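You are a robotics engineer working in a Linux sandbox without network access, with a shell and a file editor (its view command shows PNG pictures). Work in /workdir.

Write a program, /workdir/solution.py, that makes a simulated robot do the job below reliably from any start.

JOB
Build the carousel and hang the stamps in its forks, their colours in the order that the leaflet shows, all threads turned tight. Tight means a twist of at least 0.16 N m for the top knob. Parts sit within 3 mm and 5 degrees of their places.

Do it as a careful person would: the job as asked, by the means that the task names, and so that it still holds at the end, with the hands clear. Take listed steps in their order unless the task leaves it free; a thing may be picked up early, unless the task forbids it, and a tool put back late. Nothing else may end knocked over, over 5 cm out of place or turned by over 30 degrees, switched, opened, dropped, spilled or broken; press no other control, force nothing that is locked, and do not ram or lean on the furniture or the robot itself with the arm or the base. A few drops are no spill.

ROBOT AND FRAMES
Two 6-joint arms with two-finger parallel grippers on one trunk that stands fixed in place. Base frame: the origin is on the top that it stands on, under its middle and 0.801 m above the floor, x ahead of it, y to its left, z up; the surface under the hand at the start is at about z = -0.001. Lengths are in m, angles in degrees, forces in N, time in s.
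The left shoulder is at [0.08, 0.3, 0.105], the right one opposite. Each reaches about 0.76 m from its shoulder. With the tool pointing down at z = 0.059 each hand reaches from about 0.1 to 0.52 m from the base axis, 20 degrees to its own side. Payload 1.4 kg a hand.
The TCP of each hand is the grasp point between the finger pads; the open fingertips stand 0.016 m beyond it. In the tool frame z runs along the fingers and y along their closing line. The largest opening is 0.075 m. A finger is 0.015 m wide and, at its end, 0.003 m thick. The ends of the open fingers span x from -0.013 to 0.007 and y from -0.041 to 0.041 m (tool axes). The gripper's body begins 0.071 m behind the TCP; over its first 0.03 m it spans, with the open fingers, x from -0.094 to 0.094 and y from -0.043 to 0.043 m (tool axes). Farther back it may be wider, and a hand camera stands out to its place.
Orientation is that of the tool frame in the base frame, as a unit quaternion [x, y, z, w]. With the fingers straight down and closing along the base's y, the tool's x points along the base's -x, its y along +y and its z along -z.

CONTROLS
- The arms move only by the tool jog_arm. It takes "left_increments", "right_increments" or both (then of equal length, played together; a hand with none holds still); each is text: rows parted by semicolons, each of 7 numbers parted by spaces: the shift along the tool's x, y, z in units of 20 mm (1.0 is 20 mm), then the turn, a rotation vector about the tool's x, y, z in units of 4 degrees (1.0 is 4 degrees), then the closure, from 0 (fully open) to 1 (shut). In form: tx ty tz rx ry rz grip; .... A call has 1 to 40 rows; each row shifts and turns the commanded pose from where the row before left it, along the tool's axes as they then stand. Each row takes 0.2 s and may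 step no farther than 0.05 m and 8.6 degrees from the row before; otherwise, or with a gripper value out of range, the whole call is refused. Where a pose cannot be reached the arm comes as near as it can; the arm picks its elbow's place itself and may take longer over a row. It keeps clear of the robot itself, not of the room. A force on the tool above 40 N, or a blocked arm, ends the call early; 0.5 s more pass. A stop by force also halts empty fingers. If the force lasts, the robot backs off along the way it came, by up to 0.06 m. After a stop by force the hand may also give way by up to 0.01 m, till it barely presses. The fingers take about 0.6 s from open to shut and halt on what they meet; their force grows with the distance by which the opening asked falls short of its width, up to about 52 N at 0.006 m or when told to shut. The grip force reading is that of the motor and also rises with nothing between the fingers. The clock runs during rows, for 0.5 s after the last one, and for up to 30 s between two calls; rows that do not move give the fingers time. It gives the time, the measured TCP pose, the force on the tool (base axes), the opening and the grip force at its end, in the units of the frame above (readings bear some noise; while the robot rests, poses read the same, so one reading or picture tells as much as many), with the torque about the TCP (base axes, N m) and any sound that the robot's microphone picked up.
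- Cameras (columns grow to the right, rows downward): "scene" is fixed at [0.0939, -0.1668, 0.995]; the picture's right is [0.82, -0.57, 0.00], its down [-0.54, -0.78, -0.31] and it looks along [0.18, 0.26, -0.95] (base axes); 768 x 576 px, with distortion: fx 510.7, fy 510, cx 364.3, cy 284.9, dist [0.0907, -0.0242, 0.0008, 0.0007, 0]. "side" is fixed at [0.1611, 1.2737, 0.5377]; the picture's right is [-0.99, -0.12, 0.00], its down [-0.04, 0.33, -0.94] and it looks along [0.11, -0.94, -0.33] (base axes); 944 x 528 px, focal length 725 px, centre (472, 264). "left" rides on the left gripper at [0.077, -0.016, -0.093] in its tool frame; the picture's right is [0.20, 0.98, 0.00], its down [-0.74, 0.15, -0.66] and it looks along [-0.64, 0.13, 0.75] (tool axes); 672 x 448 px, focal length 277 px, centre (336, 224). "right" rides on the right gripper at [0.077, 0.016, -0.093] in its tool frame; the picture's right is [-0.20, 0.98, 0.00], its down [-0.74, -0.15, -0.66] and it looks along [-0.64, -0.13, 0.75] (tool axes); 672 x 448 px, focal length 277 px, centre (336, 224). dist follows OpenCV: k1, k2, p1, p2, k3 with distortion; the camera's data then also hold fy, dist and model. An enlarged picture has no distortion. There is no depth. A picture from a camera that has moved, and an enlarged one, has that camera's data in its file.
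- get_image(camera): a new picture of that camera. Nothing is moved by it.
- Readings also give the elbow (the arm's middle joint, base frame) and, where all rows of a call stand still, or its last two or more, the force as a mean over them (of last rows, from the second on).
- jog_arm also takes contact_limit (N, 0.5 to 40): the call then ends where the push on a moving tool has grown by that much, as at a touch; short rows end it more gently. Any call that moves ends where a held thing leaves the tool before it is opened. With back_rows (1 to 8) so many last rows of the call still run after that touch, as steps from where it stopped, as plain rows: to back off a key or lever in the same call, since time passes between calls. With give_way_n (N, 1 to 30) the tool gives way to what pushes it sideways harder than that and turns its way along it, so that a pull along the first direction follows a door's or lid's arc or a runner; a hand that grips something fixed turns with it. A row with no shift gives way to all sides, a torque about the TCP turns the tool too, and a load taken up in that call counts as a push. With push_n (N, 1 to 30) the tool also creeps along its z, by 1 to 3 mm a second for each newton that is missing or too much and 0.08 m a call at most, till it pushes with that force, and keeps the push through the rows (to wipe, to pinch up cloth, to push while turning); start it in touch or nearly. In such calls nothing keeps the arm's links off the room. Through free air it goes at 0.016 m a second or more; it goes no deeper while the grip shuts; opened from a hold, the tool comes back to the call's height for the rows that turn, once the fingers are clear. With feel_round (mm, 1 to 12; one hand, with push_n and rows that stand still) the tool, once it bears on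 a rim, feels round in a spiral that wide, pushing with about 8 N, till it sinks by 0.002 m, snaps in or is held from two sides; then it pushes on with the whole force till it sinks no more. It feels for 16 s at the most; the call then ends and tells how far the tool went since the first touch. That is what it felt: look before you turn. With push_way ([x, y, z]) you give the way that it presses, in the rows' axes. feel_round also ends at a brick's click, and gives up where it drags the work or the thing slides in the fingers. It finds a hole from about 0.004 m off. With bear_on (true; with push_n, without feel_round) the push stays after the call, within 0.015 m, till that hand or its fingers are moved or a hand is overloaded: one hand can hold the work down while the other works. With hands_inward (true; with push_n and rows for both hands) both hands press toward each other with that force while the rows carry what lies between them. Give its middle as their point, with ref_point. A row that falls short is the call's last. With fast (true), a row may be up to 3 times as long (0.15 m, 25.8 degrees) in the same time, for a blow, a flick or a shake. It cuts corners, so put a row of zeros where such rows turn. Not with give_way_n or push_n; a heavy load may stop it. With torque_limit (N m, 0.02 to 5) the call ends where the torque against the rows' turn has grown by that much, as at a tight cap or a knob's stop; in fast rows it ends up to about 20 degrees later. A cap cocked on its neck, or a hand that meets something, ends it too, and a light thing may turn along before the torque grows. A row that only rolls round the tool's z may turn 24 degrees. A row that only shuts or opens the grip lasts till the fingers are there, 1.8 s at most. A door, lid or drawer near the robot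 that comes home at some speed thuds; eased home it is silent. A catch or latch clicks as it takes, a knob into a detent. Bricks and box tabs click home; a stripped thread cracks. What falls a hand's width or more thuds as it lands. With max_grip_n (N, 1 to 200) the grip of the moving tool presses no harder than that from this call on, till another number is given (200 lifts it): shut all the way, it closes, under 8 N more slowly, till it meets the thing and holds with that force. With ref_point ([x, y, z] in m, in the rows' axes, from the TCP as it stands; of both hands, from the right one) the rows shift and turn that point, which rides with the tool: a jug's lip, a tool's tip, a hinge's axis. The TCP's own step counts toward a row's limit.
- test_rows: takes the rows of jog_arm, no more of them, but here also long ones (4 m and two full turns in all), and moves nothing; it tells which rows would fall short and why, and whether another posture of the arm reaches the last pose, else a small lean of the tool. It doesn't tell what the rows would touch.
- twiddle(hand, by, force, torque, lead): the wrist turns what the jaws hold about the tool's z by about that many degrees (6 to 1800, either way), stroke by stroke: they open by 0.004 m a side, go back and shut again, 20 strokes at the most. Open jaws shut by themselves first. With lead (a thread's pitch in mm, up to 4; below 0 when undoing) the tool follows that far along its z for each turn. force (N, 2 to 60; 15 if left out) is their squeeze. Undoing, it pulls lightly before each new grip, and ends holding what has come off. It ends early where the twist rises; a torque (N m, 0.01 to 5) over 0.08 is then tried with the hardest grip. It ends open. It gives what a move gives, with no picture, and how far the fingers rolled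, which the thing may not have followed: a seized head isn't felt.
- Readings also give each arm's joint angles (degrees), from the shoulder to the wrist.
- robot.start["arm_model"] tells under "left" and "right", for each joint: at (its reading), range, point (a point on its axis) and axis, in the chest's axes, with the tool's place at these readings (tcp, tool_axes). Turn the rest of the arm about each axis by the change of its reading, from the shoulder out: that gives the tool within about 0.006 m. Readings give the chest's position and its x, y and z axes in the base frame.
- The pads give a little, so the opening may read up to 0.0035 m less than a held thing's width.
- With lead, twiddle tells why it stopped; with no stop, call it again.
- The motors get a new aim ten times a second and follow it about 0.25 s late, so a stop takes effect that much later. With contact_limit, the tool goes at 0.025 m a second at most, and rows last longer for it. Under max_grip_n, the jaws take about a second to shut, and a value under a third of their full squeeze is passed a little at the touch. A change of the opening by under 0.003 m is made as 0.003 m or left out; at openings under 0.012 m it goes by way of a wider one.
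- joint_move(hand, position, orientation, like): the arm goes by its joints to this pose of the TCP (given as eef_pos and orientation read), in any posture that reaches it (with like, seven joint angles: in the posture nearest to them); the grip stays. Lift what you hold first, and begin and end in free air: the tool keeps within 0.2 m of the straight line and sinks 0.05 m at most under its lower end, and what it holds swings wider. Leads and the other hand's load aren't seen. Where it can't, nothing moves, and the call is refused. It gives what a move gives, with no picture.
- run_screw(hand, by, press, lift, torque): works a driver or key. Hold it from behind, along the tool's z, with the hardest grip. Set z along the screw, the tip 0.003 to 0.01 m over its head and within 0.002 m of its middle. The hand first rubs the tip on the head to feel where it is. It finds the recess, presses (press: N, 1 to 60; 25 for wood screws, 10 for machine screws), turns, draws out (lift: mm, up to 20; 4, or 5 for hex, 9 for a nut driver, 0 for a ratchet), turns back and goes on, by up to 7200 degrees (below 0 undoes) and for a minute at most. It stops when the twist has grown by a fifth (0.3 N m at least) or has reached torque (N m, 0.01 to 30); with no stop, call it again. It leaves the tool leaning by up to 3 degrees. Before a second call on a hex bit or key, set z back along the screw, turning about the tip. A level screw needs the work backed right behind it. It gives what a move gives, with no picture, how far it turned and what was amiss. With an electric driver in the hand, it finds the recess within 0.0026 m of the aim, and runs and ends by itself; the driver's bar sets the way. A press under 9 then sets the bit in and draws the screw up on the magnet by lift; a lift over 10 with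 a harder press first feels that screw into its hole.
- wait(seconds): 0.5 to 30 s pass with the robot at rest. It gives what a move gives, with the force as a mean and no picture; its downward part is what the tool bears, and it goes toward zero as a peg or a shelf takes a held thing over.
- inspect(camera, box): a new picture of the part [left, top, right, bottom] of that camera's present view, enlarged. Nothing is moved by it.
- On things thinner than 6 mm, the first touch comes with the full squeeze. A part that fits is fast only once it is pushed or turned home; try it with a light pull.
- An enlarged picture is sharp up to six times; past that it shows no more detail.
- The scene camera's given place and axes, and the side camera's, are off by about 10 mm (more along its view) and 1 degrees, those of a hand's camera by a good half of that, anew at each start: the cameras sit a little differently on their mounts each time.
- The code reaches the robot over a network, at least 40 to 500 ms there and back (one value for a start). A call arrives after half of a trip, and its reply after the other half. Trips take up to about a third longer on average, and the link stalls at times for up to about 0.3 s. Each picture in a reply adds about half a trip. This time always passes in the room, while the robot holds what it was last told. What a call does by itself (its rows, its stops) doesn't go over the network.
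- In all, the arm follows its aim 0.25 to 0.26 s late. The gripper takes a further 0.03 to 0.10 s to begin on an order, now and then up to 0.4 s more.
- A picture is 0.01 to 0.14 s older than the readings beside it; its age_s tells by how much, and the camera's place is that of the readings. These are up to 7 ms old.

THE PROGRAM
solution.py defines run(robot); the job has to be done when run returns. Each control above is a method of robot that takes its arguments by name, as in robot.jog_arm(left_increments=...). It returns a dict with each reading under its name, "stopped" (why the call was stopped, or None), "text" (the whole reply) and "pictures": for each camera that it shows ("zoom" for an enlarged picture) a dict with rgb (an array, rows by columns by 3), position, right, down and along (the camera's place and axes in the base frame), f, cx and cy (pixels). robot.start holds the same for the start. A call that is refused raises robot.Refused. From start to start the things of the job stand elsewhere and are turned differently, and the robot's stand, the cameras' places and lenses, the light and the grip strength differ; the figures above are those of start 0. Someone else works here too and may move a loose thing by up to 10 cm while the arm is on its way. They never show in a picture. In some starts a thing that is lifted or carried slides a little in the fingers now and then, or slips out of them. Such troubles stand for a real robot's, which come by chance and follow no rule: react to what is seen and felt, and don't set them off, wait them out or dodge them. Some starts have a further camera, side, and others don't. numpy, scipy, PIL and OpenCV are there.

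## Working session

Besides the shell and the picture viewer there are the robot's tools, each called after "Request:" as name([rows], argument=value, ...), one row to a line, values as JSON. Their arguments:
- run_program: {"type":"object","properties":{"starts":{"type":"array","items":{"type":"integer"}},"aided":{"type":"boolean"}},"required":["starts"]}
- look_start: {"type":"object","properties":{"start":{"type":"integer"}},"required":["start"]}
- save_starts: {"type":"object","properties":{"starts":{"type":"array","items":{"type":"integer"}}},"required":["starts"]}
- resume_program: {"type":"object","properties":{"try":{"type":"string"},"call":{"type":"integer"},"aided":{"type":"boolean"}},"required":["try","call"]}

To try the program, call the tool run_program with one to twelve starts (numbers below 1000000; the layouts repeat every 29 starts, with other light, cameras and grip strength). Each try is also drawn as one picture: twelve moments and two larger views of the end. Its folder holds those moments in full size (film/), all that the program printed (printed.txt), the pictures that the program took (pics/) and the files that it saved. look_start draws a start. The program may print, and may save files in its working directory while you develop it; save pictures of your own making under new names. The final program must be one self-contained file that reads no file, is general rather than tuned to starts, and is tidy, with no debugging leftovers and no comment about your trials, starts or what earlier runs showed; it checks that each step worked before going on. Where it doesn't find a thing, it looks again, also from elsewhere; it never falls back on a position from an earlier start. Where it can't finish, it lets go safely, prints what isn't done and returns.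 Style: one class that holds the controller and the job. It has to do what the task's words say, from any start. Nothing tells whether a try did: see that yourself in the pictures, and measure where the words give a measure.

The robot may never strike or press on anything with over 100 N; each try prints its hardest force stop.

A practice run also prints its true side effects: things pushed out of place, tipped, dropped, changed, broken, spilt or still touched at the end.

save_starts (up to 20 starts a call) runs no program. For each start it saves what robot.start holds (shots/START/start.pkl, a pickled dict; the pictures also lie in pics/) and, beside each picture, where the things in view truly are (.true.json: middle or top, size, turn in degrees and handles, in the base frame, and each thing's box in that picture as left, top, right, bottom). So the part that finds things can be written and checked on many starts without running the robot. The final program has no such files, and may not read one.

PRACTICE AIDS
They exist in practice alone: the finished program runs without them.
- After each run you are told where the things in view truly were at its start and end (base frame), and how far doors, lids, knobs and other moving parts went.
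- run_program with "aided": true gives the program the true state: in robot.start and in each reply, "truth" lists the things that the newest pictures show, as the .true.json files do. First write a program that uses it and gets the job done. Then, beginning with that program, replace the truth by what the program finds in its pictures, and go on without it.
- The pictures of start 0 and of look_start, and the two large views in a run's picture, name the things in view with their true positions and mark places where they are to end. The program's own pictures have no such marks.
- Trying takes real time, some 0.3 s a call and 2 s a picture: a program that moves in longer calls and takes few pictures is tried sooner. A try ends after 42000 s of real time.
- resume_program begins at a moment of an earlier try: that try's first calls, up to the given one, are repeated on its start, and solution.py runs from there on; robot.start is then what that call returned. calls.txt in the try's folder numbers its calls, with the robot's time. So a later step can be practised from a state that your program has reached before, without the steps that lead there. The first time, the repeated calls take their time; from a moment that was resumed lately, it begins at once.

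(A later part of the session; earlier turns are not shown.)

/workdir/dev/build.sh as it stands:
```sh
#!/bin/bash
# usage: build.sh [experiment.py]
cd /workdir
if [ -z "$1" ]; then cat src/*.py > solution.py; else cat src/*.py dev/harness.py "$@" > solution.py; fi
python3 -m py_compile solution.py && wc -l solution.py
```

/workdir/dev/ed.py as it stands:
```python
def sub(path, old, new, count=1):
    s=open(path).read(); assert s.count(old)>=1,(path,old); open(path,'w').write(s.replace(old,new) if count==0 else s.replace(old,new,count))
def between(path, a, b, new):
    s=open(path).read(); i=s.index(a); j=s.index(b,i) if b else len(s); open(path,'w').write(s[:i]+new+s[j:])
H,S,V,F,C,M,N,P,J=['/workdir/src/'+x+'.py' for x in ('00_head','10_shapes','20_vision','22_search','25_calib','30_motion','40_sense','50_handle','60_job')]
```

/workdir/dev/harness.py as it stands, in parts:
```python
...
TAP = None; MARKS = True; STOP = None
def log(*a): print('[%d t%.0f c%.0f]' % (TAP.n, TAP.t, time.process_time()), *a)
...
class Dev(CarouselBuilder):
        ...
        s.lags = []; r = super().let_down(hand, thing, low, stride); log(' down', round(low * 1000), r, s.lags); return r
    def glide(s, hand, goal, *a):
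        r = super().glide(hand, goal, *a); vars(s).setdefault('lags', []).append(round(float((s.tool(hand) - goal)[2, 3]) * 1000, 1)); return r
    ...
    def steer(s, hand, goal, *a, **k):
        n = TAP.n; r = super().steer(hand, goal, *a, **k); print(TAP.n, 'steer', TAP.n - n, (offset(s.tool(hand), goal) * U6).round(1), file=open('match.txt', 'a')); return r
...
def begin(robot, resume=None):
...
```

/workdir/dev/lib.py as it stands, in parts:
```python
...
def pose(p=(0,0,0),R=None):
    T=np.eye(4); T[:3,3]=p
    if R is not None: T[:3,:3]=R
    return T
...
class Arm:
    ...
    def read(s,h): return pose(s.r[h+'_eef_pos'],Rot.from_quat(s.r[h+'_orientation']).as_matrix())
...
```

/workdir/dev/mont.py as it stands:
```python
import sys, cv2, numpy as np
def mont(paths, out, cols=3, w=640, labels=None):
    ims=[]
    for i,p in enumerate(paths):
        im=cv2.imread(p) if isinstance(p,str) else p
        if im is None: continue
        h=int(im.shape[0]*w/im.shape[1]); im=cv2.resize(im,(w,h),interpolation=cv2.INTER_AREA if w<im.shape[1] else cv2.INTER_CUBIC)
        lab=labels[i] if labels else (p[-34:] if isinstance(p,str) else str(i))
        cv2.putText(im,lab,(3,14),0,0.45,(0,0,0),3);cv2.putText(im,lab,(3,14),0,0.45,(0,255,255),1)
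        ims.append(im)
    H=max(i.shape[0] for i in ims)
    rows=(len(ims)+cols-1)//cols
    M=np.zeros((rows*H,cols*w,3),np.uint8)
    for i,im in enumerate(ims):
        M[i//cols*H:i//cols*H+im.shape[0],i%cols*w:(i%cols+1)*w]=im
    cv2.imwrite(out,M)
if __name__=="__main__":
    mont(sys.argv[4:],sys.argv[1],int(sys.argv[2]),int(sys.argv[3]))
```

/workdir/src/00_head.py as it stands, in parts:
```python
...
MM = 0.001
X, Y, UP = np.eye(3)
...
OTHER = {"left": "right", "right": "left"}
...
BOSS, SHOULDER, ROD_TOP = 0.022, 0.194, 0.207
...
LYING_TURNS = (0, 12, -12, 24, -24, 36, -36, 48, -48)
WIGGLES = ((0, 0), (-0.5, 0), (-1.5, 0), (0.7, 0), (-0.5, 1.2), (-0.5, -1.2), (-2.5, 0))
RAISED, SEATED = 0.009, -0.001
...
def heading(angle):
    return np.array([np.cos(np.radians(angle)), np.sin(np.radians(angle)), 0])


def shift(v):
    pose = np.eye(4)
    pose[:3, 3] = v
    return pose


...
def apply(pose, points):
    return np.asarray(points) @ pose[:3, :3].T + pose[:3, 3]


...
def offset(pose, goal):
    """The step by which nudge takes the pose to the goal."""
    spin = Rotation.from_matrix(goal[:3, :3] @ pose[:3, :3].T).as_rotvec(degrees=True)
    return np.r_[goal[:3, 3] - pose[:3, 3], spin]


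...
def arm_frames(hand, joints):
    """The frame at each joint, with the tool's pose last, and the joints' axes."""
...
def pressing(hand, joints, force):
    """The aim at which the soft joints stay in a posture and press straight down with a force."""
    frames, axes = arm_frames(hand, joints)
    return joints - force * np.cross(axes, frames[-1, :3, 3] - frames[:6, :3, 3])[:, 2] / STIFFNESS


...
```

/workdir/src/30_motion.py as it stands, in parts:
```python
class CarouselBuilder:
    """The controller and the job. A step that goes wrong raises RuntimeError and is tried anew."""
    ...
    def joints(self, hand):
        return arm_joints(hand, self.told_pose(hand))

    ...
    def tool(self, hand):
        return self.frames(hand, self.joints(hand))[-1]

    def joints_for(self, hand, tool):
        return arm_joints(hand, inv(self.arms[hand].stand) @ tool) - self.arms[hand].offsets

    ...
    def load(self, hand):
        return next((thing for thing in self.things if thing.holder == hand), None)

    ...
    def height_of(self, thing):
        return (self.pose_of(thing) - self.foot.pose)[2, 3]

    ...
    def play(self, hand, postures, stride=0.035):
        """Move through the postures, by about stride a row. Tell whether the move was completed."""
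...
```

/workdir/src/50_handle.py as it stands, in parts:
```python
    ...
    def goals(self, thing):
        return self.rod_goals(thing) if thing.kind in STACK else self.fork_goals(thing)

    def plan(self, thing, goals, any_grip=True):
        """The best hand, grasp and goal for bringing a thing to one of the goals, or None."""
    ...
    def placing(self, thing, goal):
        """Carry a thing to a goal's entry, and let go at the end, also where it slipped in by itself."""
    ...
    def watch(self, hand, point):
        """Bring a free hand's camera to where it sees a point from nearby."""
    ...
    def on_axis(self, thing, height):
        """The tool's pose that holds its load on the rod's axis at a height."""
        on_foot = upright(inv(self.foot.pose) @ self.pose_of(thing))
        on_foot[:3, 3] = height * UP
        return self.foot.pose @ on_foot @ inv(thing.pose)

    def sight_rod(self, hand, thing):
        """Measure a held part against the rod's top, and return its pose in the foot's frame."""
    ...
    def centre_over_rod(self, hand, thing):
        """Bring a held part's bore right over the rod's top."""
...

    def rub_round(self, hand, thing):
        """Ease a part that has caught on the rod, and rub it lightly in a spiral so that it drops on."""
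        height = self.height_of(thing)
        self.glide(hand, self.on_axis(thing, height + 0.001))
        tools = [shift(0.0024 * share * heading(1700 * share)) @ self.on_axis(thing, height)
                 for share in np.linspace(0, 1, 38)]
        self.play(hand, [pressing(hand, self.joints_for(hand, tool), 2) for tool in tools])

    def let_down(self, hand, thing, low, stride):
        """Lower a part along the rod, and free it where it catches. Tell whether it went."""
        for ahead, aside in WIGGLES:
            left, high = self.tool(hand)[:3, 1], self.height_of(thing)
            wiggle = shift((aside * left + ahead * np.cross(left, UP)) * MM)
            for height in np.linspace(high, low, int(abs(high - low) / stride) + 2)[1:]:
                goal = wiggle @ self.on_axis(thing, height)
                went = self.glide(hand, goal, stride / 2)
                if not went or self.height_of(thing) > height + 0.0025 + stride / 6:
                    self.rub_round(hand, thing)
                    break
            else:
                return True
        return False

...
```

```bash
cd /workdir && cat > dev/e12.py <<'E'
def run(robot):
    b = begin(robot, '022_start36/mark_0591.pkl')
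    thing = b.load('left'); goal = b.plan(thing, b.goals(thing)).goal
    try:
      with b.placing(thing, goal) as hand:
        b.watch(OTHER[hand], apply(b.foot.pose, ROD_TOP * UP))
        b.centre_over_rod(hand, thing)
        b.let_down(hand, thing, ROD_TOP - 0.008, 0.0035)
        b.sight_rod(hand, thing)
        T = b.on_axis(thing, SHOULDER); left = T[:3, 1]; ahead = np.cross(left, UP); R = np.array([ahead, left, UP])
        def show(tag):
            tp, fp = thing.pose.copy(), b.foot.pose.copy(); s = CarouselBuilder.sight_rod(b, hand, thing)
            o = offset(T, b.tool(hand))
            log(tag, 'seen', (R @ s[:3, 3] * 1000).round(1), np.degrees(R @ s[:3, 2])[:2].round(1), 'tool', (R @ o[:3] * 1000).round(1), (R @ o[3:]).round(1), 'foot', (R @ (b.foot.pose - fp)[:3, 3] * 1000).round(1))
            thing.pose, b.foot.pose = tp, fp
        def go(a, s, u, f): b.play(hand, [pressing(hand, b.joints_for(hand, shift(np.array([a, s, u]) * MM @ R) @ T), f)])
        for a, s in ((0, 0), (3, 0), (-3, 0), (0, 3), (0, -3), (0, 0)): go(a, s, 2, 0); show(f'free {a} {s}')
        go(2, 0, 2, 0)
        for a, s in ((2, 0), (1, 0), (0, 0), (-1, 0), (-2, 0), (-3, 0), (0, 0), (0, 1.5), (0, 3), (0, 0), (0, -1.5), (0, -3), (0, 0)): go(a, s, 0, 2); show(f'press {a} {s}')
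        return
    except Exception: traceback.print_exc(file=sys.stdout)
E
sed -i 's/^        return$/        raise KeyError/' dev/e12.py; dev/build.sh dev/e12.py
```

```text
2372 solution.py
```

Request:
resume_program(try="022_start36", call=591)

```text
start 36: the program ran to its end; ended at 445 s after 81 calls; force stops 0; side effects: stand large is still touched; picture: runs/025_start36/film.png
truly, at the start (base frame, m): carousel foot middle [0.278, 0.178, 0.102], turned -7.0 degrees; spacer tube middle [0.113, 0.065, 0.033], turned 104.0 degrees; large wheel middle [0.31, -0.031, 0.016], turned -8.0 degrees; office stamp middle [0.305, 0.362, 0.041], turned 98.0 degrees; office stamp middle [0.324, 0.434, 0.041], turned -96.0 degrees; office stamp middle [0.281, 0.517, 0.041], turned -94.0 degrees; office stamp middle [0.233, 0.531, 0.041], turned -94.0 degrees; office stamp middle [0.221, 0.387, 0.041], turned 110.0 degrees; office stamp middle [0.168, 0.558, 0.033], turned 62.0 degrees; spacer tube middle [0.158, -0.199, 0.041], turned -95.0 degrees; small wheel middle [0.286, -0.208, 0.016], turned -97.0 degrees; office stamp middle [0.349, 0.512, 0.041], turned -94.0 degrees; office stamp middle [0.208, 0.449, 0.041], turned -94.0 degrees; office stamp middle [0.406, 0.295, 0.011], turned -89.0 degrees; office stamp middle [0.276, 0.445, 0.041], turned -94.0 degrees; top knob middle [0.13, 0.189, 0.016], turned 174.0 degrees
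truly, at the end (base frame, m): carousel foot middle [0.278, 0.178, 0.102], turned -7.0 degrees; spacer tube middle [0.279, 0.178, 0.055], turned 84.0 degrees; large wheel middle [0.278, 0.178, 0.2], turned 0.0 degrees; office stamp middle [0.305, 0.362, 0.041], turned 98.0 degrees; office stamp middle [0.324, 0.434, 0.041], turned -96.0 degrees; office stamp middle [0.281, 0.517, 0.041], turned -94.0 degrees; office stamp middle [0.233, 0.531, 0.041], turned -94.0 degrees; office stamp middle [0.221, 0.387, 0.041], turned 110.0 degrees; office stamp middle [0.168, 0.558, 0.033], turned 62.0 degrees; spacer tube middle [0.157, -0.199, 0.041], turned -95.0 degrees; small wheel middle [0.286, -0.208, 0.016], turned -97.0 degrees; office stamp middle [0.349, 0.512, 0.041], turned -94.0 degrees; office stamp middle [0.208, 0.449, 0.041], turned -94.0 degrees; office stamp middle [0.4, 0.099, 0.033], turned -62.0 degrees; office stamp middle [0.276, 0.445, 0.041], turned -94.0 degrees; top knob middle [0.13, 0.189, 0.016], turned 174.0 degrees
```

```bash
cd /workdir && dev/L | grep -v "find\|shows" | head -30
```

```text
runs/025_start36
[599 t395 c2] rod [-4.3 -1. 224.2] lean 0.4 [0.83, 0.67, 0.64, 0.7]
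[604 t399 c3] rod [-1. 0.2 211.7] lean 0.5 [0.8, 0.76, 0.71, 0.78]
[608 t402 c4] rod [0.2 -0.3 212.3] lean 0.2 [0.79, 0.78, 0.71, 0.82]
[612 t407 c4] down 199 True [-0.2, -0.3, -0.4, -0.6]
[614 t407 c5] rod [0.3 0.2 197.6] lean 0.1 [0.81, 0.86, 0.71, 0.75]
[617 t409 c6] free 0 0 seen [0.1 2. 194.5] [-0.1 0.4] tool [0.5 -0.6 0.7] [0.1 -0.1 -0.2] foot [0.1 -0.6 0.4]
[620 t411 c7] free 3 0 seen [0.2 1.9 193.5] [0.4 0.4] tool [1. -0.5 -0.2] [0.1 0.4 -0.2] foot [0.4 -0.4 0.4]
[623 t413 c8] free -3 0 seen [-1.2 1.8 195.7] [-0.4 0.4] tool [-1.1 -0.7 1.9] [0.1 -0.4 -0.4] foot [0.3 -0.7 0.4]
[626 t415 c9] free 0 3 seen [-0.3 2.5 195.] [-0.2 0.9] tool [0.2 1.7 1.1] [-0.4 -0.1 -0.2] foot [0.3 0.7 0.4]
[629 t417 c10] free 0 -3 seen [-0.3 1.4 194.7] [-0.3 -0.1] tool [-0.2 -1.8 1.2] [0.7 -0.2 -0.3] foot [0.3 -1.2 0.4]
[632 t419 c11] free 0 0 seen [-0.3 1.3 194.9] [-0.1 0.3] tool [0.2 -0.1 1.2] [0.2 -0.2 -0.1] foot [0.3 0.3 0.4]
[636 t422 c12] press 2 0 seen [0.1 1.9 192.6] [0.1 0.2] tool [0.4 -0.1 -0.6] [0.4 0.1 0.] foot [0.1 0.1 0.4]
[639 t423 c13] press 1 0 seen [-0. 1.9 193.] [-0.1 0.2] tool [0.3 0.1 -0.6] [0.4 -0.1 0.1] foot [0.3 0.3 0.4]
[642 t425 c14] press 0 0 seen [-0.1 1.9 193.] [-0.1 0.2] tool [0.3 0.1 -0.6] [0.4 -0.1 0.1] foot [0.3 0.3 0.4]
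[645 t427 c15] press -1 0 seen [-0. 1.9 192.9] [-0.4 0.2] tool [0.1 -0.6 -0.5] [0.3 -0.3 -0.1] foot [0.3 -0.2 0.4]
[648 t429 c16] press -2 0 seen [0.2 1.8 192.8] [-0.6 0.3] tool [-0. -0.6 -0.5] [0.4 -0.5 -0.2] foot [0.2 -0.1 0.4]
[651 t431 c17] press -3 0 seen [-0.9 2.1 192.5] [-0.4 0.2] tool [-1. -0.1 -1.1] [0.3 -0.4 -0.1] foot [-0. -0.5 0.4]
[654 t433 c18] press 0 0 seen [-0.5 1.8 190.6] [0. 0.2] tool [0. -0.3 -2.7] [0.4 0. 0.] foot [0.6 -0.4 0.4]
[657 t435 c19] press 0 1.5 seen [-0.8 2.1 190.6] [0.2 0.2] tool [-0.4 0.8 -3.1] [0.3 0.3 0.1] foot [0.3 0.7 0.4]
[660 t437 c20] press 0 3 seen [-0.9 2.1 190.3] [0.4 0.7] tool [-0.2 1.1 -3.4] [-0.2 0.3 -0.2] foot [0.2 1.1 0.4]
[663 t439 c22] press 0 0 seen [-0.7 1.9 190.2] [0.3 0.3] tool [-0.2 -0.8 -3.3] [0.2 0.4 -0.6] foot [0.2 -0.8 0.4]
[666 t441 c23] press 0 -1.5 seen [-0.8 1.7 190.2] [0.3 0.] tool [-0.3 -1.3 -3.3] [0.4 0.3 -0.6] foot [0. -1. 0.4]
[669 t443 c24] press 0 -3 seen [-0.6 1.6 190.3] [0.3 -0.3] tool [-0.5 -1.7 -3.3] [0.8 0.3 -0.4] foot [-0.4 -1.2 0.4]
[672 t445 c25] press 0 0 seen [-0.8 1.5 190.4] [0.3 -0.1] tool [-0.4 -0.3 -3.5] [0.6 0.3 -0.3] foot [0.1 0.3 0.4]
Traceback (most recent call last):
 File "solution.py", line 2371, in run
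 raise KeyError
KeyError
```

```bash
cd /workdir && python3 - <<'E'
exec(open('dev/ed.py').read())
between(P,'    def rub_round(self','    def let_down(self','''    def rub_on(self, hand, thing):
        """Ease a part that has caught on the rod, and rub it lightly to and fro till it drops on."""
        height = self.height_of(thing)
        self.glide(hand, self.on_axis(thing, height + 0.001))
        for number in range(10):
            tool = shift((0.0025 + 0.0002 * number) * heading(205 * number)) @ self.on_axis(thing, height)
            self.play(hand, [pressing(hand, self.joints_for(hand, tool), 1.2)], 0.001)
            if self.height_of(thing) < height - 0.0012:
                break

''')
sub(P,'self.rub_round(','self.rub_on(')
sub(H,"WIGGLES = ((0, 0), (-0.5, 0), (-1.5, 0), (0.7, 0), (-0.5, 1.2), (-0.5, -1.2), (-2.5, 0))","WIGGLES = ((0, 0), (-0.5, 0), (-1.5, 0), (1, 0), (-0.5, 1.5), (-0.5, -1.5))")
sub('dev/harness.py',"    def glide(s,","    def rub_on(s, hand, thing):\n        n, h = TAP.n, s.height_of(thing); super().rub_on(hand, thing); s.lags.append('rub%d:%.1f' % (TAP.n - n - 1, (s.height_of(thing) - h) * 1000))\n    def glide(s,")
E
cat > dev/e12.py <<'E'
def run(robot):
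    b = begin(robot, '022_start36/mark_0591.pkl')
    thing = b.load('left'); goal = b.plan(thing, b.goals(thing)).goal
    with b.placing(thing, goal) as hand:
        b.watch(OTHER[hand], apply(b.foot.pose, ROD_TOP * UP))
        b.centre_over_rod(hand, thing); fp = b.foot.pose.copy()
        for k in range(9):
            b.foot.pose = fp; b.glide(hand, b.on_axis(thing, ROD_TOP + 0.005), 0.004)
            b.foot.pose = shift(heading(k * 100) * (0.0003 * k)) @ fp
            b.steer(hand, b.on_axis(thing, ROD_TOP + 0.005), 0.004)
            b.let_down(hand, thing, ROD_TOP - 0.008, 0.0035) and b.let_down(hand, thing, SHOULDER - 0.006, 0.0035)
E
dev/build.sh dev/e12.py
```

```text
2366 solution.py
```

Request:
resume_program(try="022_start36", call=591)

```text
start 36: the program ran to its end; ended at 1602 s after 533 calls; force stops 0; side effects: none; picture: runs/026_start36/film.png
truly, at the start (base frame, m): carousel foot middle [0.278, 0.178, 0.102], turned -7.0 degrees; spacer tube middle [0.113, 0.065, 0.033], turned 104.0 degrees; large wheel middle [0.31, -0.031, 0.016], turned -8.0 degrees; office stamp middle [0.305, 0.362, 0.041], turned 98.0 degrees; office stamp middle [0.324, 0.434, 0.041], turned -96.0 degrees; office stamp middle [0.281, 0.517, 0.041], turned -94.0 degrees; office stamp middle [0.233, 0.531, 0.041], turned -94.0 degrees; office stamp middle [0.221, 0.387, 0.041], turned 110.0 degrees; office stamp middle [0.168, 0.558, 0.033], turned 62.0 degrees; spacer tube middle [0.158, -0.199, 0.041], turned -95.0 degrees; small wheel middle [0.286, -0.208, 0.016], turned -97.0 degrees; office stamp middle [0.349, 0.512, 0.041], turned -94.0 degrees; office stamp middle [0.208, 0.449, 0.041], turned -94.0 degrees; office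 stamp middle [0.406, 0.295, 0.011], turned -89.0 degrees; office stamp middle [0.276, 0.445, 0.041], turned -94.0 degrees; top knob middle [0.13, 0.189, 0.016], turned 174.0 degrees
truly, at the end (base frame, m): carousel foot middle [0.282, 0.177, 0.102], turned -8.0 degrees; spacer tube middle [0.282, 0.177, 0.055], turned 83.0 degrees; large wheel middle [0.294, 0.2, 0.068], turned -30.0 degrees; office stamp middle [0.305, 0.363, 0.041], turned 98.0 degrees; office stamp middle [0.324, 0.434, 0.041], turned -96.0 degrees; office stamp middle [0.281, 0.517, 0.041], turned -94.0 degrees; office stamp middle [0.233, 0.531, 0.041], turned -94.0 degrees; office stamp middle [0.221, 0.388, 0.041], turned 110.0 degrees; office stamp middle [0.168, 0.558, 0.033], turned 62.0 degrees; spacer tube middle [0.157, -0.199, 0.041], turned -95.0 degrees; small wheel middle [0.286, -0.208, 0.016], turned -97.0 degrees; office stamp middle [0.348, 0.513, 0.041], turned -94.0 degrees; office stamp middle [0.208, 0.45, 0.041], turned -94.0 degrees; office stamp middle [0.4, 0.099, 0.033], turned -62.0 degrees; office stamp middle [0.276, 0.446, 0.041], turned -94.0 degrees; top knob middle [0.13, 0.189, 0.016], turned 174.0 degrees
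```

```bash
cd /workdir && dev/L | grep -v "find\|shows" | head -30
```

```text
runs/026_start36
[599 t395 c2] rod [-4.4 -1. 224.2] lean 0.5 [0.83, 0.68, 0.63, 0.71]
[605 t400 c3] rod [-0.7 0.4 211.7] lean 0.1 [0.8, 0.79, 0.7, 0.75]
[608 t402 c4] rod [-0.5 0.3 211.5] lean 0.1 [0.79, 0.75, 0.69, 0.77]
[684 t602 c4] down 199 False [1.1, 1.0, 3.7, 0.6, 'rub10:0.8', 3.2, 3.9, 'rub10:2.6', 5.1, 6.0, 'rub10:5.1', 6.2, 6.8, 'rub10:7.5', 9.5, 8.6, 'rub10:7.5', 10.1, 10.2, 'rub10:6.5']
[702 t631 c5] down 199 True [1.2, 0.9, 1.2, 3.9, 0.9, 'rub6:-2.2', 1.6, 0.7]
[778 t827 c5] down 188 False [0.7, 0.9, 2.8, 4.9, 0.8, 'rub10:0.8', 2.7, 3.4, 2.3, 'rub10:2.5', 4.6, 3.9, 'rub10:4.1', 4.0, 4.3, 'rub10:5.9', 8.0, 8.8, 'rub10:8.2', 10.0, 10.3, 'rub10:7.6']
[800 t870 c5] down 199 True [1.3, 0.4, 1.5, 4.1, 1.4, 'rub10:-0.3', 2.3, 2.1]
[814 t897 c5] down 188 True [1.7, 1.4, 2.9, 5.3, 0.2, 'rub8:-2.3', 1.2]
[823 t906 c5] down 199 True [-0.8, -0.9, -0.4, -0.3]
[827 t910 c5] down 188 True [-0.7, 0.6, 0.1, -0.5]
[834 t917 c5] down 199 True [-0.8, 0.4, 0.1, -0.1]
[909 t1103 c6] down 188 False [-0.5, 0.7, 3.0, 3.6, 1.3, 'rub10:0.5', 3.1, -0.4, 'rub8:-1.7', 3.0, 3.4, 0.4, 'rub10:-0.3', 3.9, -0.4, 'rub10:-0.6', 3.2, -0.1, 'rub10:1.0', 2.3, 3.5, 0.9, 'rub10:0.1']
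[918 t1112 c6] down 199 True [-0.6, 0.7, 2.8, 1.8]
[934 t1147 c6] down 188 True [1.7, 2.8, 3.2, 1.4, 'rub10:0.5', 2.7, 2.9]
[1013 t1349 c6] down 199 False [1.0, 0.7, 3.6, -0.2, 'rub10:0.4', 2.6, 4.5, 1.9, 'rub10:1.7', 3.6, 4.1, 'rub10:1.7', 3.5, 5.2, 'rub10:3.1', 4.6, 5.7, 'rub10:4.7', 6.8, 6.9, 'rub10:4.1']
[1022 t1358 c6] down 199 True [0.4, 0.3, 1.6, 0.2]
[1038 t1393 c7] down 188 True [1.2, 1.1, 3.3, 0.2, 'rub10:0.3', 2.7, 2.2]
[1122 t1598 c7] down 199 False [-0.7, 0.4, 3.4, -0.1, 'rub10:0.3', 2.3, 4.6, 0.9, 'rub10:0.5', 2.4, 4.6, 2.7, 'rub10:0.4', 2.4, 4.7, 1.7, 'rub10:0.1', 2.5, 4.7, 1.8, 'rub10:0.1', 2.6, 4.4, 1.8, 'rub10:0.8']
[1123 t1599 c7] SOUND heard thud
```

```bash
cd /workdir && cat > /tmp/t.py <<'E'
exec(open('/workdir/dev/off.py').read())
D=np.loadtxt('runs/026_start36/joints.txt'); D=D[(D[:,0]>=700)&(D[:,0]<=745)]
fk=lambda j: arm_frames('left',j)[0][-1]
T=fk(D[0,3:9]); left=T[:3,1]; R=np.array([np.cross(left,UP),left,UP])
for d in D: print(int(d[0]),(R@(fk(d[3:9])-T)[:3,3]*1000).round(1),(R@(fk(d[9:15])-T)[:3,3]*1000).round(1),(d[9:15]-d[3:9]).round(1))
E
python3 /tmp/t.py; grep "^71[01] " runs/026_start36/replies.txt | cut -c1-330
```

```text
700 [0. 0. 0.] [-0.5 -0.1 -0. ] [ 0.1  0.1 -0.2  0.3  0.  -0. ]
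701 [-1.3  1.6 -2.6] [-1.1  1.7 -1. ] [-0.2  0.3 -0.6  0.4 -0.2  0.1]
702 [-1.3  1.6 -5.1] [-1.2  1.8 -4.3] [-0.3  0.2 -0.4  0.3 -0.3  0.1]
703 [-0.8  1.6 -7.3] [-0.8  0.7 -6.5] [ 0.   0.3 -0.5  0.4 -0.2  0.2]
704 [ -0.8   1.7 -10.2] [-0.9  0.7 -9.2] [ 0.   0.4 -0.6  0.6 -0.2  0.3]
705 [ -0.9   1.7 -13.2] [ -0.7   1.2 -10.3] [-0.   0.1 -0.6  0.4 -0.2  0.1]
706 [ -0.9   1.8 -16.1] [ -0.4   1.3 -11.2] [ 0.   0.1 -1.   0.5 -0.1  0.2]
707 [ -0.8   1.7 -10.2] [-0.7  1.1 -9.3] [ 0.1  0.3 -0.5  0.4 -0.1  0.1]
708 [ -0.9   2.9 -13.2] [-0.7  1.8 -9.9] [ 0.2 -0.2 -0.4  0.1 -0.   0.5]
709 [ -4.9  -0.  -13.2] [-1.1  0.2 -9.7] [-0.4  0.1 -0.3 -0.8 -0.3 -0.1]
710 [ -2.4   4.6 -13.2] [-1.1  2.8 -9.8] [-0.3 -0.2 -0.3 -0.3 -0.9  0.5]
711 [ -2.7  -1.  -13.2] [ -1.1   0.4 -11.1] [-0.7  0.1 -0.3 -0.2 -0.6 -0.6]
712 [ -5.    4.6 -13.2] [ -1.9   2.6 -10.2] [-0.   0.3 -0.5 -0.4 -0.4  0.9]
713 [ -0.2   0.2 -13.2] [ -0.6   0.5 -10.4] [-0.5  0.3 -0.9  0.8 -0.8 -0.5]
714 [ -6.8   2.3 -13.2] [-2.3  2.2 -8.3] [-0.5  0.5 -1.  -0.4 -0.6  0.1]
715 [  0.5   3.1 -13.2] [-0.4  1.7 -9.6] [-0.   0.3 -1.2  1.1 -0.4  0.6]
716 [ -6.1  -0.8 -13.1] [-2.   0.2 -8.6] [-0.6  0.7 -1.2 -0.1 -0.4 -0.5]
717 [ -1.6   5.8 -13.2] [ -0.6   2.7 -10.2] [-0.4  0.5 -0.9  0.5 -1.4  0.7]
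718 [ -1.4   1.7 -13.2] [ -0.8   0.8 -10.4] [-0.5  0.8 -1.3  1.  -1.1 -0.1]
719 [ -1.4   1.8 -16.1] [ -1.3   1.9 -12.6] [-0.6  0.3 -1.   0.7 -0.8  0.1]
720 [ -0.9   1.7 -11.7] [-0.7  1.4 -9.3] [-0.5  0.3 -0.7  0.5 -0.8  0.1]
721 [ -0.9   2.9 -14.7] [-0.5  2.4 -9.9] [-0.5  0.1 -1.   0.6 -0.9  0.2]
722 [ -4.9  -0.  -14.6] [-1.1  0.7 -9.6] [-0.9  0.7 -1.3  0.  -1.  -0.4]
723 [ -2.4   4.6 -14.7] [ -1.    2.6 -10.3] [-0.8  0.6 -1.3  0.7 -1.6  0.5]
724 [ -2.7  -1.  -14.7] [ -1.1   0.4 -10. ] [-0.7  0.6 -1.4  0.8 -0.5 -0.4]
725 [ -5.    4.6 -14.7] [-1.5  2.9 -9.4] [-0.6  0.8 -1.4  0.2 -1.1  0.5]
726 [ -0.2   0.2 -14.7] [ -0.4   0.5 -10.3] [-0.8  0.6 -1.5  1.2 -1.3 -0.6]
727 [ -6.9   2.3 -14.7] [-1.6  2.6 -7.8] [-0.9  1.  -1.8  0.2 -1.   0.1]
728 [  0.5   3.2 -14.7] [-0.2  2.3 -9.7] [-1.1  0.8 -1.9  1.7 -2.  -0.2]
729 [ -6.1  -0.8 -14.6] [-2.   1.  -8.4] [-1.   1.  -1.8  0.4 -0.8 -0.5]
730 [ -1.7   5.8 -14.7] [ -0.9   2.9 -10. ] [-0.6  0.7 -1.5  1.  -1.7  0.6]
731 [ -2.4   1.8 -13.2] [-1.4  1.4 -8.4] [-0.9  0.9 -1.8  1.2 -1.4 -0.3]
732 [-0.8  1.7 -7.5] [-0.5  1.2 -3.5] [-0.7  0.8 -1.6  1.2 -1.2 -0. ]
733 [ -0.9   2.9 -10.6] [-0.2  2.3 -6.8] [-1.1  0.8 -1.5  1.1 -1.8  0.1]
734 [ -4.9  -0.1 -10.5] [-1.6  1.3 -5.3] [-1.1  1.1 -1.8  0.7 -1.2 -0.6]
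735 [ -2.4   4.6 -10.6] [-0.7  3.  -5.4] [-0.7  1.  -1.8  1.  -1.4  0.5]
736 [ -2.7  -1.1 -10.5] [-0.5  0.9 -5.3] [-1.3  1.2 -2.   1.2 -1.3 -0.8]
737 [ -5.    4.5 -10.5] [-1.2  3.2 -4.2] [-0.7  1.2 -2.1  0.8 -1.2  0.6]
738 [ -0.2   0.2 -10.6] [-0.1  1.3 -6.2] [-1.6  1.  -1.9  1.6 -2.2 -0.8]
739 [ -6.8   2.3 -10.5] [-1.4  2.5 -2.9] [-1.   1.4 -2.3  0.6 -1.2  0. ]
740 [  0.5   3.1 -10.6] [ 0.2  2.8 -4.4] [-1.4  1.1 -2.4  2.  -2.3 -0.1]
741 [ -6.1  -0.8 -10.5] [-1.6  1.3 -2.4] [-1.4  1.2 -2.3  0.8 -1.2 -0.6]
742 [ -1.6   5.8 -10.6] [-0.6  3.7 -4.2] [-1.3  0.9 -2.1  1.4 -2.6  0.2]
743 [ 0.2  1.6 -7.3] [-0.3  2.1 -3.2] [-1.4  1.2 -2.1  1.9 -2.  -0.3]
744 [-0.8  1.6 -2.4] [-0.3  2.2  2. ] [-1.3  1.1 -1.9  1.5 -1.8 -0.2]
745 [-0.8  2.8 -5.4] [3.6 6.  2.1] [-1.7  1.  -2.   0.5 -1.4 -0.5]
710 jog_arm {'left_increments': 11} time_s: 642.1 | left_eef_pos: [0.279, 0.1838, 0.2126] | left_orientation: [0.18, 0.922, -0.086, 0.331] | left_contact_force: [-4.7, 0.3, -2.1] | left_torque: [0.02, 0.04, 0.03] | left_width: 0.0216 | left_grasp_force: 59.1 | left_joint angles: [28.1, -29.2, 0.0, 112.2, 57.1, 91.7, 5.5] | left_
711 jog_arm {'left_increments': 13} time_s: 645.3 | left_eef_pos: [0.2781, 0.1816, 0.2113] | left_orientation: [0.185, 0.922, -0.078, 0.33] | left_contact_force: [-0.9, 3.2, -2.6] | left_torque: [-0.04, -0.01, -0.07] | left_width: 0.0216 | left_grasp_force: 59.6 | left_joint angles: [29.6, -28.8, 0.0, 112.1, 57.2, 93.2, 5.8] | l
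```

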